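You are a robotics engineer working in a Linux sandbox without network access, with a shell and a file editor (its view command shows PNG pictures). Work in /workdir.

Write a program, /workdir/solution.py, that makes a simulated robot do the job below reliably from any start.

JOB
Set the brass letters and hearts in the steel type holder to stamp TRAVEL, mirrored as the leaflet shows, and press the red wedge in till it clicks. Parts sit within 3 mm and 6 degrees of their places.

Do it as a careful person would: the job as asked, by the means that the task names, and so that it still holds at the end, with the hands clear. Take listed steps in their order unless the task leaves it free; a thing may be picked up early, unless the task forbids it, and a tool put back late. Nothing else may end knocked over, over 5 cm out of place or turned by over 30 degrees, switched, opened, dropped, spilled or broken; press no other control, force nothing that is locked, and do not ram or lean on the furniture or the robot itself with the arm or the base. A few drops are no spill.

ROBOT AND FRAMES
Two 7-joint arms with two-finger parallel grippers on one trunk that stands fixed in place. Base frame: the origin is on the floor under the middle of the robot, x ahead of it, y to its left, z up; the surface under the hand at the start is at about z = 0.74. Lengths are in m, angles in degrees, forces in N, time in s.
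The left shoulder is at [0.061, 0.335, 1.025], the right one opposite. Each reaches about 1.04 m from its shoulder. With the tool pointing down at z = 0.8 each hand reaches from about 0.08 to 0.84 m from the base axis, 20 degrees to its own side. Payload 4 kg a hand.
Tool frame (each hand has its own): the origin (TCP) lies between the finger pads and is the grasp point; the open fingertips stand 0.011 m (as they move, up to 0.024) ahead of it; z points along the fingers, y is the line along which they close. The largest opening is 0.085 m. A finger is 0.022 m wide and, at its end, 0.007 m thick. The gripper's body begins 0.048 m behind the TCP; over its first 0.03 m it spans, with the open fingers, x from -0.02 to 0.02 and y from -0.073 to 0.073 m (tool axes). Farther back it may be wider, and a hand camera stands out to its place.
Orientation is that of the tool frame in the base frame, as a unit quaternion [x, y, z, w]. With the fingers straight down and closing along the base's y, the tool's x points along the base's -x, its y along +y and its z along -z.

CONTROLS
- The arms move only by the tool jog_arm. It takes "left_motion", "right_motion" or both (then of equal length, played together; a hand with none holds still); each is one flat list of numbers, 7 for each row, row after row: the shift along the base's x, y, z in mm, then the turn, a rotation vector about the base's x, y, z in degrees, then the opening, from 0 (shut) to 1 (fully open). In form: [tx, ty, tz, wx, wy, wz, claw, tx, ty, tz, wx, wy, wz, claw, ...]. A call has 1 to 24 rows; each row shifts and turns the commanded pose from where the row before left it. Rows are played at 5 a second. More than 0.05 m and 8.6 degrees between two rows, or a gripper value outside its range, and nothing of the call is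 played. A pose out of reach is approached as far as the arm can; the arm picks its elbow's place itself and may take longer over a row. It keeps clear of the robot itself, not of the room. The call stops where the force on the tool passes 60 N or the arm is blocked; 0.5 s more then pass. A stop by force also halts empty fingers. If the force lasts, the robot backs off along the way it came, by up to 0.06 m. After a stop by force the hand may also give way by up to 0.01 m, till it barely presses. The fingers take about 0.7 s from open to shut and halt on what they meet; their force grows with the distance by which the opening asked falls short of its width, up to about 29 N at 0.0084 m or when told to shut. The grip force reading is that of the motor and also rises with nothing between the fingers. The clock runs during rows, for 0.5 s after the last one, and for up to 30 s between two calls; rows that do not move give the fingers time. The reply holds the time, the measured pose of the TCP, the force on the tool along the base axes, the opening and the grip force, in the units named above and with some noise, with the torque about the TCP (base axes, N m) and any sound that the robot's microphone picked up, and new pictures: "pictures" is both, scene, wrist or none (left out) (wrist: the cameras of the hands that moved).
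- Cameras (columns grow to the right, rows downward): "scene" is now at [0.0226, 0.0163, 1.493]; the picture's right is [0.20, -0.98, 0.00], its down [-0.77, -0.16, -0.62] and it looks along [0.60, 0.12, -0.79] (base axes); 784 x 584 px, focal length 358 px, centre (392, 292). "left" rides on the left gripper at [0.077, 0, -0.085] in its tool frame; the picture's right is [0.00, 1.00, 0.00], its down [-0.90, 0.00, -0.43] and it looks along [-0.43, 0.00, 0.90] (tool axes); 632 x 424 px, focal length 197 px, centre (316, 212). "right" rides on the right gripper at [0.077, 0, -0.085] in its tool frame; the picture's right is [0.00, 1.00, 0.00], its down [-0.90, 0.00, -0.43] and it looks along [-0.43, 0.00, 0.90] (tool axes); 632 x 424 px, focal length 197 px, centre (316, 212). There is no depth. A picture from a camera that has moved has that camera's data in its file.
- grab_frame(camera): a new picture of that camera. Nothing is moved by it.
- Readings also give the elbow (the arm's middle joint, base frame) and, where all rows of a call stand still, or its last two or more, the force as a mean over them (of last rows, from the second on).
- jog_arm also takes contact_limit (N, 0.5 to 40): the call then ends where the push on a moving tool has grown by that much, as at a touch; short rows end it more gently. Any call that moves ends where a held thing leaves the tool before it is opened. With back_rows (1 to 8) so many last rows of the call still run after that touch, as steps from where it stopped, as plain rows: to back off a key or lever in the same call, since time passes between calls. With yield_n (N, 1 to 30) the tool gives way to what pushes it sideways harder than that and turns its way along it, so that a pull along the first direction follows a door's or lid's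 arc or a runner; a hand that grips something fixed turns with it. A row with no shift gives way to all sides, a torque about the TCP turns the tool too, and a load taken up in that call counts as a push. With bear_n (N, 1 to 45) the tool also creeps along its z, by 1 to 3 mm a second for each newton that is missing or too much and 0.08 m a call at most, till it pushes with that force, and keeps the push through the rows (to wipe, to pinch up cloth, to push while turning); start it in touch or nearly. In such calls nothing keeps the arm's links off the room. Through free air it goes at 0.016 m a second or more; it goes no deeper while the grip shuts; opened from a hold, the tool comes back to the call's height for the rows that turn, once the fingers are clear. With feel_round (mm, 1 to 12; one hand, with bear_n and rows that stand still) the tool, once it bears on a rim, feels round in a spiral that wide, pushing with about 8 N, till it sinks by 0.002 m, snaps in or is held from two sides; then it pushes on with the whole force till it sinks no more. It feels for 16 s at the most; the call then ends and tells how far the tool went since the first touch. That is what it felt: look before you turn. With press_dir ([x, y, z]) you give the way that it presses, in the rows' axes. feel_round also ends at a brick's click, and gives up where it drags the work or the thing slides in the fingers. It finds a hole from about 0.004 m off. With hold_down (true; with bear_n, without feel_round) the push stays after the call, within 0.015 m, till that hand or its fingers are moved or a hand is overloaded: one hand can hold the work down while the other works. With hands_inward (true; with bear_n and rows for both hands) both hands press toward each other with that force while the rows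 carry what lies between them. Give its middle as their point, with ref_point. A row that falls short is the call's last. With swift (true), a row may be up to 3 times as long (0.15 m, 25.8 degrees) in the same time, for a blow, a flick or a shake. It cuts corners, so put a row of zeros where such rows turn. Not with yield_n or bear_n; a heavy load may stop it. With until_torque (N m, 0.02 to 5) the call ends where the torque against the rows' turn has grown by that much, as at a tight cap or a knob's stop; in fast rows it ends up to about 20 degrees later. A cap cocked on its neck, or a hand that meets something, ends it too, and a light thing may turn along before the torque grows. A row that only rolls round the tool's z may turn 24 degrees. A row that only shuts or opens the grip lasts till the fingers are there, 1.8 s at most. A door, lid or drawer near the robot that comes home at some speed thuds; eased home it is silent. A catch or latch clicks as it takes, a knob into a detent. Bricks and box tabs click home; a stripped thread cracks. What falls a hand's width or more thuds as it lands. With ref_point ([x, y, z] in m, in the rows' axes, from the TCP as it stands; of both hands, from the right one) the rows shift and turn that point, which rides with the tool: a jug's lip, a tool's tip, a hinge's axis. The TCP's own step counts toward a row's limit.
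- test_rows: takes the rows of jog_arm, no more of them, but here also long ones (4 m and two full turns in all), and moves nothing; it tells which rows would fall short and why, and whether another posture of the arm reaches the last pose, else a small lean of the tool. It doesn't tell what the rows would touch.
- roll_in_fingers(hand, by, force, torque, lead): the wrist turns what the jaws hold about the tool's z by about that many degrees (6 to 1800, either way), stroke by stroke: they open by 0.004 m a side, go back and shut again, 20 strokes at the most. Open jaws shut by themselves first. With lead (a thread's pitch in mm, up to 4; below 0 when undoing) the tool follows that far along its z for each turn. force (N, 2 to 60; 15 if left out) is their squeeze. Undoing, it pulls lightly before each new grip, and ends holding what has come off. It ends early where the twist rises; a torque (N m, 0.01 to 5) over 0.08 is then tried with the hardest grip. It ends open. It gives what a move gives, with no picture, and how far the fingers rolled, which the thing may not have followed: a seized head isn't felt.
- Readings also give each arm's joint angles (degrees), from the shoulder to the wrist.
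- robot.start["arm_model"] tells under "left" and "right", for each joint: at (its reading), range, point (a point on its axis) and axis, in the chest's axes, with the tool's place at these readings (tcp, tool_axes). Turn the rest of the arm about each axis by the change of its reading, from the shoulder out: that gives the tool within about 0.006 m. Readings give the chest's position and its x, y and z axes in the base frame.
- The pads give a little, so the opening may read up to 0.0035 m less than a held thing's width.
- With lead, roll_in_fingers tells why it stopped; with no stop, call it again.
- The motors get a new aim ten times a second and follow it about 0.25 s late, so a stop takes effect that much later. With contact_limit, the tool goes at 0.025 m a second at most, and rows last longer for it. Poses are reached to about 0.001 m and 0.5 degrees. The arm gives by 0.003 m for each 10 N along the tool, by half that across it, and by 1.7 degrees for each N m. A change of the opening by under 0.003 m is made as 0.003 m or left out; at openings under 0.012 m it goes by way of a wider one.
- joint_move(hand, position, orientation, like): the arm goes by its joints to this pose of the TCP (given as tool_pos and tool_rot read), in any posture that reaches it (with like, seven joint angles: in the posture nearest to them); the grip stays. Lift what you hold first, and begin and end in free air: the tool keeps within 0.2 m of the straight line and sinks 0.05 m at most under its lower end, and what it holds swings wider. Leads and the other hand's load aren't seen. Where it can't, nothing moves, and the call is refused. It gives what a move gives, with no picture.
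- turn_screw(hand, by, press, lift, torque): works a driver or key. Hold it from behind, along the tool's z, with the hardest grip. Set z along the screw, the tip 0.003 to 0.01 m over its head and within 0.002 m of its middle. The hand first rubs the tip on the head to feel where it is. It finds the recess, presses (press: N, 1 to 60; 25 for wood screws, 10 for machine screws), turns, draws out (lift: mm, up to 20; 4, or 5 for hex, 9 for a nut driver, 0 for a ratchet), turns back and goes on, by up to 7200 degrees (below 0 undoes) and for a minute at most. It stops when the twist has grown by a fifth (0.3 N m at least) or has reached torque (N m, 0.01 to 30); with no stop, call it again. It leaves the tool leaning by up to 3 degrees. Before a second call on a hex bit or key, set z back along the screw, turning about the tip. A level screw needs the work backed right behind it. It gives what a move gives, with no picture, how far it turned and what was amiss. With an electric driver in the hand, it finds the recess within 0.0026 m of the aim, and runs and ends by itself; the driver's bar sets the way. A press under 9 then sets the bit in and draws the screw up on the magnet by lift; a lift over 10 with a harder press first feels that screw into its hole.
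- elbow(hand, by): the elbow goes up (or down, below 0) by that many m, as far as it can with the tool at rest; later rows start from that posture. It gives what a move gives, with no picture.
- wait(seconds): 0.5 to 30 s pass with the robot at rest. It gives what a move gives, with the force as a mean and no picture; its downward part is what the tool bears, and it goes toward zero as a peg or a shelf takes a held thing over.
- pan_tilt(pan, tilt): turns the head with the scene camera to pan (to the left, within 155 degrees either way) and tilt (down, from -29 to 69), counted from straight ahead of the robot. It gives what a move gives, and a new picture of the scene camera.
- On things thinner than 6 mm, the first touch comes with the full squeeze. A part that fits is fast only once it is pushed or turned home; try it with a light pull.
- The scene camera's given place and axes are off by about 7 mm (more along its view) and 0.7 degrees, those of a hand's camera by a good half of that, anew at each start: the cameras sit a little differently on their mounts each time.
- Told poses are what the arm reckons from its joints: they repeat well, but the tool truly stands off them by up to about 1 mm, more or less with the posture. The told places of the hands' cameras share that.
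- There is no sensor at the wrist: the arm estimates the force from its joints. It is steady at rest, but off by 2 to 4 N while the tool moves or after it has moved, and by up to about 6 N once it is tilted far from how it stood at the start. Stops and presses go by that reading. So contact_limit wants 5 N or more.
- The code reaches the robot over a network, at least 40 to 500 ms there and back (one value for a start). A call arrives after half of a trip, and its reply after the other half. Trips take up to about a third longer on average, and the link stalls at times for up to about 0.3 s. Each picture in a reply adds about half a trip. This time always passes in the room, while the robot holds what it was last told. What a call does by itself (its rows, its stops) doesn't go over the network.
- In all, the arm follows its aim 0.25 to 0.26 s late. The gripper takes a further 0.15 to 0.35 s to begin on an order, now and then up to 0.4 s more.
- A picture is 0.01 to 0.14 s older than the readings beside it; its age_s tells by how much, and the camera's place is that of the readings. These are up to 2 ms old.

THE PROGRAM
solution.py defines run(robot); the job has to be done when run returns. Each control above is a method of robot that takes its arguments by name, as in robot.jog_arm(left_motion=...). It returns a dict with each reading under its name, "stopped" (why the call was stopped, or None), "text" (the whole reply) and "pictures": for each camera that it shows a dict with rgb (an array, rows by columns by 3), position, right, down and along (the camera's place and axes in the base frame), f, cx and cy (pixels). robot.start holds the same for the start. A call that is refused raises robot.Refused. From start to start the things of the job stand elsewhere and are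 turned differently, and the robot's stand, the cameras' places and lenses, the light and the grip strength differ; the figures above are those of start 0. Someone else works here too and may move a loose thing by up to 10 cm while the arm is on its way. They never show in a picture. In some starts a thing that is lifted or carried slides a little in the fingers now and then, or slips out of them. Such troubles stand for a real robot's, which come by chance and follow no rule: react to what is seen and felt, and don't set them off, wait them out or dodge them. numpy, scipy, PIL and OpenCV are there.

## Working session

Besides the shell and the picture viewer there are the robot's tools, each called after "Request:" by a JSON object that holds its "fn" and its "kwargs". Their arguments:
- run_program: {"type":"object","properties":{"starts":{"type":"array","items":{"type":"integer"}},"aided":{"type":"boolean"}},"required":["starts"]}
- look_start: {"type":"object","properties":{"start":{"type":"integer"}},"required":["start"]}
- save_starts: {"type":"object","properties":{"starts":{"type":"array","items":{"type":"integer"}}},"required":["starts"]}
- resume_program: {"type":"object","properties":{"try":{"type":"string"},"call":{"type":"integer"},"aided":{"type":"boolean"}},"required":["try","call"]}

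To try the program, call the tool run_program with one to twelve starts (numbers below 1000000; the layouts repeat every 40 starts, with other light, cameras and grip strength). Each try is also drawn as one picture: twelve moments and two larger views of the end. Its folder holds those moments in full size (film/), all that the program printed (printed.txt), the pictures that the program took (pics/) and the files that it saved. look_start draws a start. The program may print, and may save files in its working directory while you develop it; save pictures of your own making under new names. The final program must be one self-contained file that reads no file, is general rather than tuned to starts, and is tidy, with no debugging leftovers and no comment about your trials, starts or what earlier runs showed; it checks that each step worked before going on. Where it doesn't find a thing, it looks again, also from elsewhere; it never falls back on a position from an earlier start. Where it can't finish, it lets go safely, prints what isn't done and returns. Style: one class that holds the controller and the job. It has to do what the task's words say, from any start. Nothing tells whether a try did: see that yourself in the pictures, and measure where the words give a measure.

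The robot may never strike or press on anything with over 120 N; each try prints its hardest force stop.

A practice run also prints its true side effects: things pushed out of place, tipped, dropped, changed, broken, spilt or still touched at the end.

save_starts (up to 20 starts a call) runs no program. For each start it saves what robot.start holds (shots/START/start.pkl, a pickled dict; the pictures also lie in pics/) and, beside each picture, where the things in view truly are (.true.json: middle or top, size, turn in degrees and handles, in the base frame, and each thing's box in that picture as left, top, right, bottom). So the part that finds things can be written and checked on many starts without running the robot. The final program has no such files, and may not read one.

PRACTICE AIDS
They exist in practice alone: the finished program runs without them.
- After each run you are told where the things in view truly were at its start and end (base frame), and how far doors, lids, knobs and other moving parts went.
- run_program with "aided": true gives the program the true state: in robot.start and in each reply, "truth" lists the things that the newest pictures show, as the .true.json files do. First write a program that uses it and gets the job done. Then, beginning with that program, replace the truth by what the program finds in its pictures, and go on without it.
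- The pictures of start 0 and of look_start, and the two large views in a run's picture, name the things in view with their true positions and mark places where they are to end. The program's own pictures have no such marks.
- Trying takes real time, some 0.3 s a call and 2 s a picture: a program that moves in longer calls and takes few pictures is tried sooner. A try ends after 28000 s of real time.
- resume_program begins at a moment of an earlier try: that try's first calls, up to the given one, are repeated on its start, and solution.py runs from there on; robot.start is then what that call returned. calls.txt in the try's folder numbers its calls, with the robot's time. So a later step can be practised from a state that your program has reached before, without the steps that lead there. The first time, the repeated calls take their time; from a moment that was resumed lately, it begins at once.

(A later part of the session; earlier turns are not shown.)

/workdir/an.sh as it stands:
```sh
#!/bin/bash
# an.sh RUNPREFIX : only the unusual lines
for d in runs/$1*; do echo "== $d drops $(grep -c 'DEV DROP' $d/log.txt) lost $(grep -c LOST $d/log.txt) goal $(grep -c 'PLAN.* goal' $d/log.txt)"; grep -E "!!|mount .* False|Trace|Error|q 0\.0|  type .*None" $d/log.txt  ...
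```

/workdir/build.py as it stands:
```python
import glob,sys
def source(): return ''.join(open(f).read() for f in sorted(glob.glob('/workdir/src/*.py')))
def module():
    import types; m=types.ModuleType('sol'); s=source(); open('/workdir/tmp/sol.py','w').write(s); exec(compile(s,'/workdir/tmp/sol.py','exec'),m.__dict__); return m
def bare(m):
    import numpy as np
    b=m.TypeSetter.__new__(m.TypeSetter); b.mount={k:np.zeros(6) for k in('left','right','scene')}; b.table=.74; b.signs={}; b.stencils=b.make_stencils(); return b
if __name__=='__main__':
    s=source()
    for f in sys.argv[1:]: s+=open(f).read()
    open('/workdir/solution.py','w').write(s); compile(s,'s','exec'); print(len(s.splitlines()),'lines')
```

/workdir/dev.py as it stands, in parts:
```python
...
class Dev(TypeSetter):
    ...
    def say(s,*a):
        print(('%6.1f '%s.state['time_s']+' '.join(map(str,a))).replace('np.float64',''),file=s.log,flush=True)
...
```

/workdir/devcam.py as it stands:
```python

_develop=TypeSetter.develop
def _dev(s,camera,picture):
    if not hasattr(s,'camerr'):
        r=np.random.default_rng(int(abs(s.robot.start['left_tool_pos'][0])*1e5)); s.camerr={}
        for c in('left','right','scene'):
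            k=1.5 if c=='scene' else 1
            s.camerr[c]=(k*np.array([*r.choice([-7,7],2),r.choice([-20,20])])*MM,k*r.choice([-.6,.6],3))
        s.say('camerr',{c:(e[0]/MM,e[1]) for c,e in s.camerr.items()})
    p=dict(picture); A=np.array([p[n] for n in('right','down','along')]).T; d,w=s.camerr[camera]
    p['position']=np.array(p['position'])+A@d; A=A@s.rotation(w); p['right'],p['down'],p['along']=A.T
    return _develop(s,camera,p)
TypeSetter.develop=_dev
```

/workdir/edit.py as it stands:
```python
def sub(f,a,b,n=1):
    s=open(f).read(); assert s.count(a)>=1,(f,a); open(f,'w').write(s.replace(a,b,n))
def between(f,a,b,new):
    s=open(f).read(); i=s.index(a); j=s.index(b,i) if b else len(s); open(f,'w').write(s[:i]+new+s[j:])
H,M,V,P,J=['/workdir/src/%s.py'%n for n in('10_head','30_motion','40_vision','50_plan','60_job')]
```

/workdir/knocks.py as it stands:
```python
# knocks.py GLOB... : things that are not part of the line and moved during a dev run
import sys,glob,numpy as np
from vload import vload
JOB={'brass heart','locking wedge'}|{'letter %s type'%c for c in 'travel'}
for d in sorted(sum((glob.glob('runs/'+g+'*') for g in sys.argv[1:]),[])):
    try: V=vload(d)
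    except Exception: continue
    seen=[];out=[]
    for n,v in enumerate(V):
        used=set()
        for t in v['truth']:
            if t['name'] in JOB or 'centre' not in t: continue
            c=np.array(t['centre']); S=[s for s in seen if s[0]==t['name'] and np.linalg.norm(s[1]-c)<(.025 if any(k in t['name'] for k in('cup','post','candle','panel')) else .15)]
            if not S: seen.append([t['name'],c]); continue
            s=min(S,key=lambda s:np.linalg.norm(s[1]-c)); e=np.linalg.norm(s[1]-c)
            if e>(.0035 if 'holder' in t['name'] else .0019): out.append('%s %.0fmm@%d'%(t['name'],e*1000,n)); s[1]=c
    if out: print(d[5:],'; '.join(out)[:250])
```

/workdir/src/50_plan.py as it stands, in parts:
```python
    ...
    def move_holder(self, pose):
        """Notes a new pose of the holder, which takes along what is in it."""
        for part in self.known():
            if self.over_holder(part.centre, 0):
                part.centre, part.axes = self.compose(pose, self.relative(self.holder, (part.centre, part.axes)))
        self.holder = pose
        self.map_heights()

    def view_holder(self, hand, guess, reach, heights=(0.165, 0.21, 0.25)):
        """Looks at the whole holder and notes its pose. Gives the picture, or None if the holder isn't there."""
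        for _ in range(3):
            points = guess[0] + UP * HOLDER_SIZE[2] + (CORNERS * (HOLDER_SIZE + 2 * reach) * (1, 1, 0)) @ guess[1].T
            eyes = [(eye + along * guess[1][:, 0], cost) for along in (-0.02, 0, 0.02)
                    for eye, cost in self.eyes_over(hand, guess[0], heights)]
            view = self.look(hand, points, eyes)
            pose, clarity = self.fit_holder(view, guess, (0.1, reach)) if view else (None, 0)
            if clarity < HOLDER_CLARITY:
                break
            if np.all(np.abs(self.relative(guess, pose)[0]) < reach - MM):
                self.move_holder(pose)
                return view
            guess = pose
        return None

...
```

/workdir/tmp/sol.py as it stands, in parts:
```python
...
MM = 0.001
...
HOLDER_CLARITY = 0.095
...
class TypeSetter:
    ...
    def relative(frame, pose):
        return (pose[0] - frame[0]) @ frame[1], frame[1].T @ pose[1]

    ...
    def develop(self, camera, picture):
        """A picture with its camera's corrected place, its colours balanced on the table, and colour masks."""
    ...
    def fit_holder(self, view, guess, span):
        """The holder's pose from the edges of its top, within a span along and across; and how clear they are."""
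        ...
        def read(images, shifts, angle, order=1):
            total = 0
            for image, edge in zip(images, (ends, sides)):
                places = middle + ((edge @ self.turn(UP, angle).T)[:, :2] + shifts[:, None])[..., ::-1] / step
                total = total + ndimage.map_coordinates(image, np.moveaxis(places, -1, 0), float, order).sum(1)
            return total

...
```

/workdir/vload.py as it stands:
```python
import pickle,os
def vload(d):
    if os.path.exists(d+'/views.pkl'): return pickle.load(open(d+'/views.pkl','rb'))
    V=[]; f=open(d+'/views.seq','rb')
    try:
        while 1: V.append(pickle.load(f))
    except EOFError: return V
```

```bash
cd /workdir; sed -n 1,60p runs/049_start313/log.txt | cut -c1-150; echo ...; grep -v "pic " runs/049_start313/log.txt | awk '$1>1500' | cut -c1-150 | head -60
```

```text
  16.4 camerr {'left': (array([  7.,   7., -20.]), array([0.6, 0.6, 0.6])), 'right': (array([ -7.,   7., -20.]), array([0.6, 0.6, 0.6])), 'scene': (ar
  16.4   pic 0 scene ['survey', 'find_holder', '<module>']
  27.5 table 0.74 0.7395
  30.3   pic 1 left ['look_at', 'calibrate', 'ready', 'find_holder']
  37.5   pic 2 left ['look_at', 'calibrate', 'ready', 'find_holder']
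  42.2   pic 3 left ['look_at', 'calibrate', 'ready', 'find_holder']
  45.0   pic 4 left ['look_at', 'calibrate', 'ready', 'find_holder']
  54.2   pic 5 left ['look_at', 'calibrate', 'ready', 'find_holder']
  54.2 mount left True 14 [ -5.17 -11.14  16.26  -0.35  -0.72  -0.59]
  62.0   pic 6 left ['view_holder', 'find_holder']
  62.0   holder q 0.110 moved [  4.6 -18.1] 5.4 ('err', [0.6, 17.3], (0.4))
  69.2   pic 7 left ['look_at', 'examine', 'find']
  78.8   pic 8 right ['look_at', 'calibrate', 'ready', 'examine']
  84.9   pic 9 right ['look_at', 'calibrate', 'ready', 'examine']
  89.2   pic 10 right ['look_at', 'calibrate', 'ready', 'examine']
  92.0   pic 11 right ['look_at', 'calibrate', 'ready', 'examine']
 101.2   pic 12 right ['look_at', 'calibrate', 'ready', 'examine']
 101.2 mount right True 10 [ 6.44 -8.4  21.78 -0.78 -1.13 -0.47]
 105.4   pic 13 right ['look_at', 'examine', 'find']
 115.4   pic 14 left ['look_at', 'examine', 'find']
 125.1   pic 15 right ['look_at', 'examine', 'find']
 134.9   pic 16 left ['look_at', 'examine', 'find']
 138.1   pic 17 left ['look_at', 'examine', 'find']
 141.1   pic 18 left ['look_at', 'examine', 'find']
 156.3   pic 19 right ['look_at', 'confirm', 'confirm']
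 156.3 PLAN heart right goal [ 0.711 -0.124  0.752] cost 0.4 yaw 102 lean 0 open 28 match 0.99 ('err', -1, 1, 0, 1, 'tilt', 0) [33. 67. 34.]
 182.3   pic 20 right ['look_at', 'examine', 'find']
 191.8   pic 21 left ['look_at', 'confirm', 'confirm']
 191.8 PLAN heart left insert [ 0.502 -0.08   0.752] cost 0.0 yaw 91 lean 0 open 35 match 0.99 ('err', 0, 0, 0, 1, 'tilt', 0) [ 23.  49. -26.]
 215.0   pic 22 left ['glance_at_holder', 'insert']
 215.0   holder q 0.091 moved [-2.2  0.7] -0.0 ('err', [-1.6, 18.0], (0.4))
 219.4   pic 23 left ['view_holder', 'insert']
 219.4   holder q 0.106 moved [-0.7  0.1] -0.0 ('err', [-0.1, 17.4], (0.4))
 228.3   down [ 3.3  0.2 10.1] [0.2 0.  1.3] STOP
 235.0   down [ 4.   1.8 10.4] [ 0.7 -0.7  1.3] STOP
 240.6   down [ 3.2 -0.6 10.1] [ 1.1 -1.  -1.1] STOP
 242.2 !! ASIDE
 255.2   pic 24 left ['view_holder', 'read_line', 'read_line']
 255.2   holder q 0.109 moved [0.2 0.3] 0.0 ('err', [0.1, 17.6], (0.4))
 255.2 LINE 0 
 259.2   pic 25 left ['look_at', 'examine', 'find']
 264.1   pic 26 left ['look_at', 'confirm', 'confirm']
 264.1 PLAN heart left insert [ 0.5   -0.081  0.752] cost 0.0 yaw -89 lean 0 open 35 match 0.99 ('err', 1, 0, 0, 0, 'tilt', 0) [54. 60. 16.]
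 280.7   pic 27 left ['glance_at_holder', 'insert']
 280.7   holder q 0.091 moved [-1.7  0.7] 0.4 ('err', [-1.5, 18.1], (0.8))
 285.2   pic 28 left ['view_holder', 'insert']
 285.2   holder q 0.104 moved [ 0.2 -0.2] -0.0 ('err', [0.4, 17.4], (0.4))
 296.7   down [ 2.7  0.5 10. ] [ 0.1 -0.4 -0.1] STOP
 303.5   down [3.6 1.2 9.9] [ 0.6 -0.7  0. ] STOP
 310.3   down [ 3.5 -0.4 10.1] [ 1.9 -1.4  1.4] STOP
 312.0 !! ASIDE
 325.6   pic 29 left ['view_holder', 'read_line', 'read_line']
 325.6   holder q 0.106 moved [-0.3  5.9] -0.0 ('err', [0.1, 23.3], (0.4))
 325.6 LINE 0 
 329.9   pic 30 left ['look_at', 'examine', 'find']
 334.6   pic 31 left ['look_at', 'confirm', 'confirm']
 334.6 PLAN heart left insert [ 0.501 -0.08   0.752] cost 0.0 yaw -89 lean 0 open 35 match 0.99 ('err', 2, 0, 0, 1, 'tilt', 0) [55. 60. 20.]
 348.8   pic 32 left ['glance_at_holder', 'insert']
 348.8   holder q 0.099 moved [-1.2 -5.5] -0.1 ('err', [-1.1, 17.9], (0.3))
 353.3   pic 33 left ['view_holder', 'insert']
...
1504.8 PLAN heart left insert [ 0.502 -0.08   0.752] cost 0.0 yaw -89 lean 0 open 35 match 0.99 ('err', 2, 0, 0, 1, 'tilt', 0) [58. 61. 29.]
1523.7   holder q 0.100 moved [-1.1 -5.8] 0.5 ('err', [-0.9, 18.4], (1.0))
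1528.2   holder q 0.107 moved [-0.2 -7.2] 0.0 ('err', [-0.2, 17.3], (0.5))
1540.0   down [ 2.4  0.4 10.1] [ 1.3 -0.2  0.5] STOP
1546.8   down [ 3.4  1.6 10.1] [1.5 0.1 0.9] STOP
1554.7   down [ 2.5 -0.9 10. ] [ 3.  -0.1  0.4] STOP
1556.3 !! ASIDE
1569.8   holder q 0.111 moved [0.3 5.9] -0.0 ('err', [0.1, 23.2], (0.5))
1569.8 LINE 0 
1578.5 PLAN heart left insert [ 0.501 -0.08   0.752] cost 0.0 yaw -89 lean 0 open 35 match 0.99 ('err', 1, 0, 0, 1, 'tilt', 0) [58. 61. 29.]
1591.2   holder q 0.097 moved [-1.5 -4.5] 0.6 ('err', [-1.2, 18.3], (1.1))
1595.9   holder q 0.111 moved [-0.2  0.9] -0.0 ('err', [-0.2, 24.1], (0.5))
1603.6   down [ 3.1  0.2 10.2] [-0.3 -0.6  1.4] STOP
1609.0   down [2.8 1.4 9.8] [0.8 0.  1.3] STOP
1613.3   down [ 3.2 -1.2  9.8] [1.  0.  1.5] STOP
1614.9 !! ASIDE
1628.2   holder q 0.112 moved [ 0.3 -6.4] -0.0 ('err', [0.1, 17.7], (0.5))
1628.2 LINE 0 
1636.8 PLAN heart left insert [ 0.501 -0.08   0.752] cost 0.0 yaw -89 lean 0 open 35 match 0.99 ('err', 2, 0, 0, 0, 'tilt', 0) [58. 61. 29.]
1654.8   holder q 0.093 moved [-1.7  0.6] 0.3 ('err', [-1.6, 18.1], (0.8))
1659.5   holder q 0.110 moved [-0.3  5.9] -0.0 ('err', [-0.2, 23.6], (0.5))
1671.2   down [ 3.1 -0.8  9.9] [1.5 0.2 0.2] STOP
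1679.3   down [2.9 1.6 9.6] [1.3 0.9 0.5] STOP
1687.4   down [ 3.1 -1.2  9.9] [ 0.9 -0.7 -0.3] STOP
1689.0 !! ASIDE
1702.8   holder q 0.112 moved [ 0.2 -5.9] 0.0 ('err', [0.1, 17.7], (0.5))
1702.8 LINE 0 
1711.7 PLAN heart left insert [ 0.501 -0.08   0.752] cost 0.0 yaw -89 lean 0 open 35 match 0.99 ('err', 1, 0, 0, 0, 'tilt', 0) [58. 61. 29.]
1730.8   holder q 0.093 moved [-1.4  0.7] 0.3 ('err', [-1.2, 18.2], (0.9))
1735.4   holder q 0.111 moved [-0.2 -0.7] -0.0 ('err', [-0.2, 17.0], (0.5))
1743.1   down [ 3.1 -0.  10. ] [1.6 0.2 1.4] STOP
1751.3   down [ 2.7  1.4 10.1] [ 1.2 -1.9  1.5] STOP
1756.9   down [ 3.4 -0.4 10. ] [ 0.4  0.8 -0.3] STOP
1758.5 !! ASIDE
1772.0   holder q 0.115 moved [  0.2 -10.7] -0.0 ('err', [0.1, 6.2], (0.5))
1775.1   holder q 0.209 moved [-0.3 -5.4] 0.0 ('err', [-0.2, 0.8], (0.5))
1775.1 LINE 0 
1784.0 PLAN heart left insert [ 0.501 -0.08   0.752] cost 0.0 yaw -89 lean 0 open 35 match 0.99 ('err', 1, 0, 0, 1, 'tilt', 0) [58. 61. 28.]
1803.3   holder q 0.172 moved [-1.6  0.7] 0.7 ('err', [-1.7, 1.1], (1.2))
1812.7   down [ 3.6 -0.3  0.1] [ 2.6 -0.8  0. ] None
1815.8   slid [ 0.6 -0.2  0.5] [ 3.2 -3.9 -1.1] None
1823.2   holder q 0.196 moved [ 2.6 -0.4] -0.6 ('err', [0.8, 1.1], (0.6))
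1823.2 LINE 1 heart(-2.4,-0.5,1)
1827.3 PLAN L left insert [0.552 0.166 0.752] cost 0.0 yaw -145 lean 0 open 35 match 0.99 ('err', 1, 0, 0, 1, 'tilt', 0) [36. 38. 16.]
1842.5   holder q 0.162 moved [-2.5  0.6] 0.6 ('err', [-1.6, 1.3], (1.2))
1852.0   down [ 4.2 -1.   7.8] [ 1.6  0.2 -0.7] STOP
1860.4   down [ 3.1 -0.3  8.7] [ 2.1 -0.6  0.7] STOP
1868.6   down [ 2.7 -1.  -0.2] [1.8 0.4 0.5] None
1871.5   slid [ 0.4 -1.1  1.1] [ 2.4 -2.4 -0.4] None
1878.7   holder q 0.195 moved [ 2.3 -0.7] -0.6 ('err', [0.7, 1.0], (0.6))
1878.7 LINE 2 heart(-2.6,-0.5,1) L(-2.3,-0.7,1)
1882.9 PLAN E left insert [0.501 0.009 0.752] cost 0.0 yaw 138 lean 0 open 35 match 0.99 ('err', 1, 0, 0, 0, 'tilt', 0) [34. 37. -1.]
1903.8   holder q 0.163 moved [-2.9  0.2] 0.6 ('err', [-2.2, 0.8], (1.2))
1912.8   down [ 3.  -0.4 -0.1] [ 0.3  1.1 -1. ] None
1915.8   slid [ 0.5 -0.5  0.2] [-0.1  0.4 -1.7] None
1923.0   holder q 0.193 moved [ 3.4 -0.4] -0.7 ('err', [1.2, 0.9], (0.6))
1923.0 LINE 3 heart(-2.9,-0.6,-0) L(-2.6,-0.9,-0) E(-2.4,-0.3,0)
1934.2 PLAN V right insert [0.721 0.018 0.752] cost 1.9 yaw -104 lean 12 open 35 match 0.98 ('err', 0, 1, 0, 0, 'tilt', 0) [ 17.  62. -16.]
1948.5   holder q 0.143 moved [-2.6 -2.5] -0.5 ('err', [-1.4, -1.2], (0.0))
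1953.0   holder q 0.221 moved [-2.9 -1.2] -0.5 ('err', [-1.7, 0.0], (0.1))
```

```bash
cd /workdir; nproc; cat > t25.py <<'E'
import build,glob,re,sys,time,numpy as np,pickle
from vload import vload
m=build.module(); b=build.bare(m); MM=.001
out=[]
for d in sorted(sum((glob.glob(f'runs/{p}_start*') for p in sys.argv[1:]),[])):
    try: L=open(d+'/log.txt').read(); V=vload(d)
    except Exception: continue
    idx=[int(n) for n in re.findall(r"pic (\d+) \w+ \['view_holder', '(?:read_line|insert)'",L)]
    for n in idx[::2]:
        k=V[n]; b.mount[k['camera']]=k['mount']; v=b.develop(k['camera'],k['pic'])
        t=time.process_time(); p,q=b.fit_holder(v,k['holder'],(.1,.01)); t1=time.process_time(); P,Q=b.fit_holder(v,k['holder'],(.1,.033)); t2=time.process_time()
        e=b.relative(p,P)[0]/MM; out.append((q,Q,np.hypot(*e[:2]),t1-t,t2-t1))
        if np.hypot(*e[:2])>.7: print(d,n,k['count'],'%.3f %.3f'%(q,Q),e.round(1),flush=True)
    del V
a=np.array(out); print(len(a),'q pct',np.percentile(a[:,0],(0,1,5,50)).round(3),'cpu',a[:,3:].mean(0))
E
(timeout 560 python t25.py 034 038 > tmp/a.txt &  timeout 560 python t25.py 039 049 033 > tmp/b.txt; wait); cat tmp/a.txt tmp/b.txt
```

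```text
2
80 q pct [0.133 0.134 0.159 0.193] cpu [0.52080471 5.18602668]
runs/049_start302 25 0 0.067 0.117 [ 0.  22.4  0. ]
runs/049_start302 30 2 0.073 0.122 [-0.1 22.4  0. ]
runs/049_start302 35 3 0.067 0.113 [-0.  22.1  0. ]
runs/049_start302 50 5 0.074 0.120 [ 0.  22.7  0. ]
runs/049_start302 58 7 0.068 0.129 [ 0.1 16.4  0. ]
runs/049_start302 73 8 0.069 0.129 [ 0.2 16.2  0. ]
runs/049_start313 23 0 0.083 0.095 [-24.8 -16.7   0. ]
runs/049_start313 28 0 0.083 0.096 [ -0.1 -16.5   0. ]
runs/049_start313 33 0 0.085 0.099 [-25.  -16.4   0. ]
runs/049_start313 38 0 0.086 0.100 [ -0.3 -16.5   0. ]
runs/049_start313 43 0 0.077 0.101 [ -0.3 -16.    0. ]
runs/049_start313 49 0 0.081 0.095 [ -0.4 -16.8   0. ]
runs/049_start313 54 0 0.081 0.095 [-25.  -16.7   0. ]
runs/049_start313 59 0 0.082 0.093 [-25.  -16.8   0. ]
runs/049_start313 64 0 0.081 0.097 [ -0.3 -16.6   0. ]
runs/049_start313 69 0 0.084 0.097 [-25.  -16.8   0. ]
runs/049_start313 74 0 0.083 0.095 [-25.  -16.8   0. ]
runs/049_start313 79 0 0.079 0.096 [-25.4 -15.9   0. ]
runs/049_start313 84 0 0.087 0.096 [-25.  -16.8   0. ]
runs/049_start313 89 0 0.085 0.096 [-25.  -16.8   0. ]
runs/049_start313 94 0 0.082 0.102 [-25.1 -16.2   0. ]
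runs/049_start313 99 0 0.081 0.099 [ -0.3 -16.3   0. ]
runs/049_start313 104 0 0.084 0.099 [ -0.3 -16.5   0. ]
runs/049_start313 109 0 0.082 0.105 [-25.  -16.2   0. ]
runs/049_start313 114 0 0.082 0.094 [-24.8 -16.7   0. ]
runs/049_start313 119 0 0.081 0.089 [-24.  -16.5   0. ]
runs/049_start313 124 0 0.084 0.103 [-25.  -16.4   0. ]
```

```bash
cd /workdir; python - <<'E'
from edit import *
sub(P,'''            if clarity < HOLDER_CLARITY:
                break
            if np.all(np.abs(self.relative''','''            if clarity < HOLDER_CLARITY:
                break
            if clarity < 1.7 * HOLDER_CLARITY:  # so faint a fit may have taken an edge of the channel for an outer one
                pose = self.fit_holder(view, pose, (0.1, 30 * MM))[0]
            if np.all(np.abs(self.relative''')
E
awk 'length>120' src/*.py; cat devshift.py; python build.py dev.py devcam.py
```

```text
class Shift(Dev):
    done=0
    def take(s,g):
        r=super().take(g)
        if r and s.count in(2,5,8) and not g.goal and s.done<s.count:
            s.done=s.count; rng=np.random.default_rng(int(s.state['time_s']*100)); a=rng.uniform(0,360); d=rng.uniform(.02,.09)
            s.move_holder((s.holder[0]+d*s.turn(UP,a)[:,0],s.turn(UP,rng.uniform(-12,12))@s.holder[1])); s.say('!! DEV SHIFT',round(a),round(d,3))
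        return r
Dev=Shift
1729 lines
```

Request:
{"fn": "run_program", "kwargs": {"starts": [313,309,318,321], "aided": true}}

```text
start 313: the program ran to its end; ended at 799 s after 362 calls; force stops 0; side effects: none; picture: runs/050_start313/film.png
truly, at the start (base frame, m): brass heart middle [0.657, 0.321, 0.752], turned 126.0 degrees; letter l type middle [0.551, 0.166, 0.752], turned -146.0 degrees; letter e type middle [0.5, 0.009, 0.752], turned 138.0 degrees; letter v type middle [0.721, 0.017, 0.752], turned -104.0 degrees; letter a type middle [0.723, 0.224, 0.752], turned 108.0 degrees; letter r type middle [0.55, 0.026, 0.752], turned 128.0 degrees; letter t type middle [0.665, -0.094, 0.752], turned -171.0 degrees; brass heart middle [0.712, -0.125, 0.752], turned 11.0 degrees; locking wedge middle [0.786, 0.158, 0.748], turned -32.0 degrees; brass candle cup middle [0.455, 0.496, 0.752], turned -180.0 degrees; heart figure middle [0.62, 0.5, 0.769], turned -90.0 degrees; brass candle cup middle [0.515, 0.532, 0.752], turned -180.0 degrees; brass candle cup middle [0.455, 0.568, 0.752], turned -180.0 degrees; five figure middle [0.62, 0.568, 0.776], turned -90.0 degrees; brass candle cup middle [0.515, 0.604, 0.752], turned -180.0 degrees; birthday candle middle [0.725, 0.49, 0.785], turned 180.0 degrees
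truly, at the end (base frame, m): brass heart middle [0.661, -0.023, 0.76], turned -89.0 degrees; letter l type middle [0.66, 0.085, 0.76], turned -89.0 degrees; letter e type middle [0.66, 0.068, 0.76], turned -89.0 degrees; letter v type middle [0.66, 0.05, 0.76], turned -89.0 degrees; letter a type middle [0.66, 0.03, 0.76], turned -89.0 degrees; letter r type middle [0.661, 0.011, 0.76], turned -89.0 degrees; letter t type middle [0.66, -0.007, 0.76], turned -89.0 degrees; brass heart middle [0.66, 0.101, 0.76], turned -89.0 degrees; locking wedge middle [0.66, -0.04, 0.759], turned -90.0 degrees; brass candle cup middle [0.455, 0.496, 0.752], turned -180.0 degrees; brass candle cup middle [0.455, 0.568, 0.752], turned -180.0 degrees; brass candle cup middle [0.455, 0.64, 0.752], turned -180.0 degrees; brass candle cup middle [0.515, 0.532, 0.752], turned -180.0 degrees; brass candle cup middle [0.515, 0.604, 0.752], turned -180.0 degrees; heart figure middle [0.62, 0.5, 0.769], turned -90.0 degrees; five figure middle [0.62, 0.568, 0.776], turned -90.0 degrees
The L is not in the fingers and has to be picked up again.
TRAVEL is set, and the wedge has clicked.
pics 65 cpu 57 MB 236

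start 309: the program ran to its end; ended at 738 s after 397 calls; force stops 0; side effects: none; picture: runs/050_start309/film.png
truly, at the start (base frame, m): brass heart middle [0.755, 0.326, 0.752], turned -94.0 degrees; letter l type middle [0.678, 0.257, 0.752], turned 9.0 degrees; letter e type middle [0.434, 0.099, 0.752], turned 92.0 degrees; letter v type middle [0.482, 0.423, 0.752], turned -137.0 degrees; letter a type middle [0.5, 0.236, 0.752], turned -34.0 degrees; letter r type middle [0.43, 0.326, 0.752], turned 11.0 degrees; letter t type middle [0.648, -0.04, 0.752], turned 94.0 degrees; brass heart middle [0.716, 0.047, 0.752], turned 93.0 degrees; locking wedge middle [0.553, -0.196, 0.748], turned 175.0 degrees; letter y type middle [0.667, 0.33, 0.752], turned -86.0 degrees; heart figure middle [0.52, 0.6, 0.769], turned -90.0 degrees; birthday candle middle [0.625, 0.59, 0.785], turned 180.0 degrees; corner post middle [0.55, -0.28, 0.798], turned -90.0 degrees; birthday candle middle [0.625, 0.629, 0.785], turned 180.0 degrees; letter k type middle [0.555, -0.04, 0.752], turned -88.0 degrees; corner post middle [0.61, -0.28, 0.798], turned -90.0 degrees
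truly, at the end (base frame, m): brass heart middle [0.56, 0.077, 0.76], turned -90.0 degrees; letter l type middle [0.56, 0.185, 0.76], turned -90.0 degrees; letter e type middle [0.56, 0.169, 0.76], turned -90.0 degrees; letter v type middle [0.56, 0.15, 0.76], turned -90.0 degrees; letter a type middle [0.56, 0.13, 0.76], turned -90.0 degrees; letter r type middle [0.56, 0.111, 0.76], turned -90.0 degrees; letter t type middle [0.56, 0.093, 0.76], turned -90.0 degrees; brass heart middle [0.56, 0.201, 0.76], turned -90.0 degrees; locking wedge middle [0.56, 0.06, 0.759], turned -89.0 degrees; brass candle cup middle [0.355, 0.596, 0.752], turned -180.0 degrees; brass candle cup middle [0.415, 0.632, 0.752], turned -180.0 degrees; brass candle cup middle [0.355, 0.668, 0.752], turned -180.0 degrees; heart figure middle [0.52, 0.6, 0.769], turned -90.0 degrees; brass candle cup middle [0.415, 0.704, 0.752], turned -180.0 degrees; five figure middle [0.52, 0.668, 0.776], turned -90.0 degrees; brass candle cup middle [0.355, 0.74, 0.752], turned -180.0 degrees
The L is not in the fingers and has to be picked up again.
The E is not in the fingers and has to be picked up again.
TRAVEL is set, and the wedge has clicked.
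pics 79 cpu 46 MB 237

start 318: the program ran to its end; ended at 654 s after 291 calls; force stops 0; side effects: none; picture: runs/050_start318/film.png
truly, at the start (base frame, m): brass heart middle [0.561, 0.277, 0.752], turned 151.0 degrees; letter l type middle [0.757, 0.155, 0.752], turned 18.0 degrees; letter e type middle [0.627, -0.164, 0.752], turned -80.0 degrees; letter v type middle [0.574, 0.378, 0.752], turned -72.0 degrees; letter a type middle [0.753, 0.262, 0.752], turned 32.0 degrees; letter r type middle [0.751, 0.393, 0.752], turned 112.0 degrees; letter t type middle [0.706, -0.03, 0.752], turned -106.0 degrees; brass heart middle [0.558, 0.185, 0.752], turned -150.0 degrees; locking wedge middle [0.832, 0.36, 0.748], turned 27.0 degrees; corner post middle [0.65, -0.28, 0.798], turned -90.0 degrees; letter k type middle [0.655, -0.04, 0.752], turned -88.0 degrees; corner post middle [0.65, -0.34, 0.798], turned -90.0 degrees; corner post middle [0.71, -0.28, 0.798], turned -90.0 degrees; post holder middle [0.68, -0.31, 0.75], turned -90.0 degrees; corner post middle [0.71, -0.34, 0.798], turned -90.0 degrees; brass candle cup middle [0.455, 0.596, 0.752], turned 180.0 degrees
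truly, at the end (base frame, m): brass heart middle [0.66, 0.077, 0.76], turned -90.0 degrees; letter l type middle [0.66, 0.185, 0.76], turned -90.0 degrees; letter e type middle [0.66, 0.168, 0.76], turned -90.0 degrees; letter v type middle [0.66, 0.15, 0.76], turned -90.0 degrees; letter a type middle [0.66, 0.13, 0.76], turned -90.0 degrees; letter r type middle [0.66, 0.11, 0.76], turned -90.0 degrees; letter t type middle [0.66, 0.093, 0.76], turned -90.0 degrees; brass heart middle [0.66, 0.201, 0.76], turned -90.0 degrees; locking wedge middle [0.66, 0.06, 0.759], turned -90.0 degrees; brass candle cup middle [0.455, 0.596, 0.752], turned 180.0 degrees; brass candle cup middle [0.455, 0.668, 0.752], turned 180.0 degrees; brass candle cup middle [0.515, 0.632, 0.752], turned 180.0 degrees; brass candle cup middle [0.455, 0.74, 0.752], turned 180.0 degrees; brass candle cup middle [0.515, 0.704, 0.752], turned 180.0 degrees; heart figure middle [0.62, 0.6, 0.769], turned -90.0 degrees; five figure middle [0.62, 0.668, 0.776], turned -90.0 degrees
TRAVEL is set, and the wedge has clicked.
pics 60 cpu 49 MB 233

start 321: the program ran to its end; ended at 710 s after 374 calls; force stops 0; side effects: none; picture: runs/050_start321/film.png
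truly, at the start (base frame, m): brass heart middle [0.656, 0.037, 0.752], turned 90.0 degrees; letter l type middle [0.467, 0.117, 0.752], turned -168.0 degrees; letter e type middle [0.487, 0.043, 0.752], turned 145.0 degrees; letter v type middle [0.453, 0.307, 0.752], turned 19.0 degrees; letter a type middle [0.67, -0.128, 0.752], turned -112.0 degrees; letter r type middle [0.456, 0.268, 0.752], turned 89.0 degrees; letter t type middle [0.669, 0.116, 0.752], turned 109.0 degrees; brass heart middle [0.653, -0.065, 0.752], turned -34.0 degrees; locking wedge middle [0.724, 0.16, 0.748], turned -92.0 degrees; corner post middle [0.55, -0.33, 0.798], turned -90.0 degrees; corner post middle [0.61, -0.33, 0.798], turned -90.0 degrees; letter k type middle [0.555, -0.09, 0.752], turned -88.0 degrees; corner post middle [0.55, -0.39, 0.798], turned -90.0 degrees; steel type holder middle [0.56, 0.118, 0.749], turned -90.0 degrees; corner post middle [0.61, -0.39, 0.798], turned -90.0 degrees; post holder middle [0.58, -0.36, 0.75], turned -90.0 degrees
truly, at the end (base frame, m): brass heart middle [0.56, 0.151, 0.76], turned -90.0 degrees; letter l type middle [0.56, 0.135, 0.76], turned -90.0 degrees; letter e type middle [0.56, 0.119, 0.76], turned -90.0 degrees; letter v type middle [0.56, 0.1, 0.76], turned -90.0 degrees; letter a type middle [0.56, 0.08, 0.76], turned -90.0 degrees; letter r type middle [0.56, 0.061, 0.76], turned -90.0 degrees; letter t type middle [0.56, 0.043, 0.76], turned -90.0 degrees; brass heart middle [0.56, 0.027, 0.76], turned -90.0 degrees; locking wedge middle [0.56, 0.01, 0.759], turned 90.0 degrees; brass candle cup middle [0.355, 0.546, 0.752], turned -180.0 degrees; brass candle cup middle [0.355, 0.618, 0.752], turned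 -180.0 degrees; brass candle cup middle [0.415, 0.582, 0.752], turned -180.0 degrees; brass candle cup middle [0.415, 0.654, 0.752], turned -180.0 degrees; heart figure middle [0.52, 0.55, 0.769], turned -90.0 degrees; brass candle cup middle [0.355, 0.69, 0.752], turned -180.0 degrees; five figure middle [0.52, 0.618, 0.776], turned -90.0 degrees
The A is not in the fingers and has to be picked up again.
TRAVEL is set, and the wedge has clicked.
pics 77 cpu 53 MB 237
```

```bash
cd /workdir; ./an.sh 050 150 10; python knocks.py 050; grep "holder q" runs/050_start313/log.txt | head -5; cat > devshift2.py <<'E'


class Shift(Dev):
    done=0
    def take(s,g):
        r=super().take(g)
        if r and s.count in(1,3,5,7) and not g.goal and s.done<s.count:
            s.done=s.count; rng=np.random.default_rng(int(s.state['time_s']*100)); d=rng.choice([-24,-17,17,24])*MM
            s.move_holder((s.holder[0]+d*s.holder[1][:,1],s.holder[1])); s.say('!! DEV SHIFT',round(d,3))
        return r
Dev=Shift
E
python build.py dev.py devshift2.py
```

```text
== runs/050_start309 drops 0 lost 2 goal 3
 46.8 mount left False 6 [ 0. 0. -9. 0. 0. 0.]
 284.7 !! ELBOW left [10, 71, -82, 94, -109, -81, 55] [37, 41, -16, 95, -165, -46, 96]
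 360.3 !! ELBOW left [-13, 55, -53, 87, -132, -63, -18] [11, 43, -6, 88, -175, -49, 14]
 450.9 !! ELBOW left [4, 64, -61, 72, -126, -74, 25] [21, 50, -19, 73, -164, -59, 48]
 727.9 !! play right False None [ -0.4 0.3 -14.4] [31.4, 54.9, -14.4, 58.5, 12.4, 68.0, 44.9] 0.0
== runs/050_start313 drops 0 lost 1 goal 2
 267.6 !! TAKE FAILED None 0.0308
 367.8 !! ELBOW left [-96, 37, -95, 107, 37, 79, 102] [-62, 8, -29, 108, 4, 65, 141]
 425.2 !! ELBOW right [-96, 29, -87, 107, 30, 73, 110] [-61, 8, -28, 108, 4, 65, 141]
 679.7 !! play left False None [75.8 51.2 35. ] [-8.6, 97.0, -118.2, 71.8, 90.4, 99.4, 175.3] 0.022
 703.2 !! ELBOW left [10, 80, -94, 87, 81, 94, -127] [32, 45, -21, 88, 19, 51, -90]
 713.8 !! ELBOW left [-3, 45, -55, 113, 50, 49, 25] [20, 33, -18, 113, 17, 36, 55]
 787.8 !! play right False None [ -0.3 0.7 -12.9] [38.9, 62.4, 41.2, 47.9, -36.7, 79.3, -99.0] 0.0
== runs/050_start318 drops 0 lost 0 goal 1
 50.2 mount left False 7 [ 0. 0. -27. 0. 0. 0.]
 643.5 !! play left False None [ 0.4 0.2 -10.4] [29.9, 58.7, 15.2, 48.1, -13.7, 74.4, 71.6] 0.0
== runs/050_start321 drops 0 lost 1 goal 4
 166.7 !! ELBOW left [-96, 30, -88, 107, 31, 74, 110] [-78, 11, -50, 108, 9, 66, 135]
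 251.1 !! no confirm
 273.0 !! TAKE FAILED None 0.0307
 489.3 !! ELBOW left [-96, 35, -93, 108, 36, 77, 103] [-78, 11, -50, 108, 9, 65, 135]
 534.8 !! ELBOW right [-93, 44, -101, 107, 43, 85, 93] [-80, 11, -53, 108, 10, 66, 134]
 698.2 !! play left False None [-0. -0.9 -7.2] [39.8, 48.8, 13.8, 68.9, -11.6, 63.3, -115.5] 0.0
 710.2 !! ELBOW left [-96, 31, -89, 107, 32, 75, 108] [-87, 14, -62, 108, 14, 66, 130]
050_start313 leaflet 12mm@54
  62.1   holder q 0.112 moved [  4.4 -18. ] 5.2 ('err', [0.4, 17.6], (0.2))
  62.1   holder q 0.197 moved [  0.2 -16.8] 0.1 ('err', [0.6, 0.7], (0.3))
  73.2   holder q 0.195 moved [-0.3 -0.1] 0.2 ('err', [0.2, 0.4], (0.5))
 230.3   holder q 0.172 moved [-2.   1.1] 0.4 ('err', [-1.7, 1.2], (1.0))
 246.0   holder q 0.190 moved [ 3.  -0.6] -0.7 ('err', [1.3, 1.1], (0.3))
1727 lines
```

Request:
{"fn": "run_program", "kwargs": {"starts": [333,334,327], "aided": true}}

```text
start 333: the program ran to its end; ended at 935 s after 513 calls; force stops 0; side effects: none; picture: runs/051_start333/film.png
truly, at the start (base frame, m): brass heart middle [0.614, 0.402, 0.752], turned -124.0 degrees; letter l type middle [0.5, 0.01, 0.752], turned 116.0 degrees; letter e type middle [0.602, -0.193, 0.752], turned -37.0 degrees; letter v type middle [0.43, 0.159, 0.752], turned -70.0 degrees; letter a type middle [0.707, 0.082, 0.752], turned 116.0 degrees; letter r type middle [0.66, 0.432, 0.752], turned 137.0 degrees; letter t type middle [0.621, 0.107, 0.752], turned 31.0 degrees; brass heart middle [0.617, 0.248, 0.752], turned 158.0 degrees; locking wedge middle [0.435, -0.076, 0.748], turned -54.0 degrees; letter k type middle [0.555, -0.09, 0.752], turned -88.0 degrees; corner post middle [0.55, -0.33, 0.798], turned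 -90.0 degrees; letter y type middle [0.667, 0.28, 0.752], turned -86.0 degrees; corner post middle [0.61, -0.33, 0.798], turned -90.0 degrees; steel type holder middle [0.56, 0.118, 0.749], turned -90.0 degrees; corner post middle [0.55, -0.39, 0.798], turned -90.0 degrees; letter p type middle [0.667, 0.16, 0.752], turned -88.0 degrees
truly, at the end (base frame, m): brass heart middle [0.56, 0.027, 0.76], turned -90.0 degrees; letter l type middle [0.56, 0.135, 0.76], turned -90.0 degrees; letter e type middle [0.56, 0.119, 0.76], turned -90.0 degrees; letter v type middle [0.56, 0.1, 0.76], turned -90.0 degrees; letter a type middle [0.56, 0.08, 0.76], turned -90.0 degrees; letter r type middle [0.56, 0.06, 0.76], turned -90.0 degrees; letter t type middle [0.56, 0.043, 0.76], turned -90.0 degrees; brass heart middle [0.56, 0.151, 0.76], turned -90.0 degrees; locking wedge middle [0.56, 0.01, 0.759], turned 90.0 degrees; brass candle cup middle [0.355, 0.546, 0.752], turned 180.0 degrees; brass candle cup middle [0.355, 0.618, 0.752], turned 180.0 degrees; brass candle cup middle [0.415, 0.582, 0.752], turned 180.0 degrees; brass candle cup middle [0.415, 0.654, 0.752], turned 180.0 degrees; heart figure middle [0.52, 0.55, 0.769], turned -90.0 degrees; brass candle cup middle [0.355, 0.69, 0.752], turned 180.0 degrees; five figure middle [0.52, 0.618, 0.776], turned -90.0 degrees
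The L is not in the fingers and has to be picked up again.
The heart is not in the fingers and has to be picked up again.
The wedge is not in the fingers and has to be picked up again.
TRAVEL is set, and the wedge has clicked.
pics 100 cpu 77 MB 236

start 334: the program ran to its end; ended at 718 s after 377 calls; force stops 0; side effects: none; picture: runs/051_start334/film.png
truly, at the start (base frame, m): brass heart middle [0.697, 0.068, 0.752], turned 138.0 degrees; letter l type middle [0.486, 0.091, 0.752], turned -42.0 degrees; letter e type middle [0.653, 0.099, 0.752], turned -25.0 degrees; letter v type middle [0.5, 0.143, 0.752], turned -17.0 degrees; letter a type middle [0.559, -0.154, 0.752], turned 160.0 degrees; letter r type middle [0.382, 0.09, 0.752], turned -122.0 degrees; letter t type middle [0.503, 0.013, 0.752], turned -106.0 degrees; brass heart middle [0.503, -0.061, 0.752], turned 35.0 degrees; locking wedge middle [0.7, -0.092, 0.748], turned -2.0 degrees; corner post middle [0.55, -0.33, 0.798], turned -90.0 degrees; corner post middle [0.61, -0.33, 0.798], turned -90.0 degrees; letter k type middle [0.555, -0.09, 0.752], turned -88.0 degrees; steel type holder middle [0.56, 0.118, 0.749], turned -90.0 degrees; corner post middle [0.55, -0.39, 0.798], turned -90.0 degrees; letter p type middle [0.667, 0.16, 0.752], turned -88.0 degrees; letter y type middle [0.667, 0.28, 0.752], turned -86.0 degrees
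truly, at the end (base frame, m): brass heart middle [0.56, 0.151, 0.76], turned -90.0 degrees; letter l type middle [0.56, 0.135, 0.76], turned -90.0 degrees; letter e type middle [0.56, 0.118, 0.76], turned -90.0 degrees; letter v type middle [0.56, 0.1, 0.76], turned -90.0 degrees; letter a type middle [0.56, 0.08, 0.76], turned -90.0 degrees; letter r type middle [0.56, 0.06, 0.76], turned -90.0 degrees; letter t type middle [0.56, 0.043, 0.76], turned -90.0 degrees; brass heart middle [0.56, 0.027, 0.76], turned -90.0 degrees; locking wedge middle [0.56, 0.01, 0.759], turned -90.0 degrees; brass candle cup middle [0.355, 0.546, 0.752], turned -180.0 degrees; brass candle cup middle [0.355, 0.618, 0.752], turned -180.0 degrees; brass candle cup middle [0.415, 0.582, 0.752], turned -180.0 degrees; brass candle cup middle [0.415, 0.654, 0.752], turned -180.0 degrees; heart figure middle [0.52, 0.55, 0.769], turned -90.0 degrees; brass candle cup middle [0.355, 0.69, 0.752], turned -180.0 degrees; five figure middle [0.52, 0.618, 0.776], turned -90.0 degrees
TRAVEL is set, and the wedge has clicked.
pics 78 cpu 56 MB 237

start 327: the program ran to its end; ended at 637 s after 313 calls; force stops 0; side effects: none; picture: runs/051_start327/film.png
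truly, at the start (base frame, m): brass heart middle [0.402, 0.245, 0.752], turned 11.0 degrees; letter l type middle [0.63, -0.228, 0.752], turned 110.0 degrees; letter e type middle [0.646, -0.157, 0.752], turned -86.0 degrees; letter v type middle [0.622, 0.252, 0.752], turned 88.0 degrees; letter a type middle [0.545, -0.155, 0.752], turned -97.0 degrees; letter r type middle [0.469, 0.097, 0.752], turned 42.0 degrees; letter t type middle [0.691, -0.017, 0.752], turned 25.0 degrees; brass heart middle [0.642, -0.295, 0.752], turned -90.0 degrees; locking wedge middle [0.661, 0.205, 0.748], turned 8.0 degrees; letter k type middle [0.605, -0.19, 0.752], turned -88.0 degrees; corner post middle [0.6, -0.43, 0.798], turned -90.0 degrees; heart figure middle [0.57, 0.45, 0.769], turned -90.0 degrees; corner post middle [0.66, -0.43, 0.798], turned -90.0 degrees; birthday candle middle [0.675, 0.44, 0.785], turned 180.0 degrees; brass candle cup middle [0.405, 0.446, 0.752], turned 180.0 degrees; corner post middle [0.6, -0.49, 0.798], turned -90.0 degrees
truly, at the end (base frame, m): brass heart middle [0.61, -0.073, 0.76], turned -90.0 degrees; letter l type middle [0.61, 0.035, 0.76], turned -90.0 degrees; letter e type middle [0.61, 0.019, 0.76], turned -90.0 degrees; letter v type middle [0.61, 0.0, 0.76], turned -90.0 degrees; letter a type middle [0.61, -0.02, 0.76], turned -90.0 degrees; letter r type middle [0.61, -0.039, 0.76], turned -90.0 degrees; letter t type middle [0.61, -0.057, 0.76], turned -90.0 degrees; brass heart middle [0.61, 0.051, 0.76], turned -90.0 degrees; locking wedge middle [0.61, -0.09, 0.759], turned -91.0 degrees; brass candle cup middle [0.405, 0.518, 0.752], turned 180.0 degrees; brass candle cup middle [0.405, 0.59, 0.752], turned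 180.0 degrees; brass candle cup middle [0.405, 0.446, 0.752], turned 180.0 degrees; brass candle cup middle [0.465, 0.554, 0.752], turned 180.0 degrees; brass candle cup middle [0.465, 0.482, 0.752], turned 180.0 degrees; five figure middle [0.57, 0.518, 0.776], turned -90.0 degrees; flower figure middle [0.57, 0.586, 0.773], turned -90.0 degrees
TRAVEL is set, and the wedge has clicked.
pics 65 cpu 75 MB 241
```

```bash
cd /workdir && python build.py && awk 'length>120' solution.py && wc -l solution.py && python -m py_compile solution.py && grep -n -i -E "truth|debug|dev|start [0-9]|trial|open\(|pickle|imwrite" solution.py | head -20
```

```text
1620 lines
1620 solution.py
293:    def develop(self, camera, picture):
895:        return self.develop(camera, self.robot.grab_frame(camera=camera)["pictures"][camera])
```

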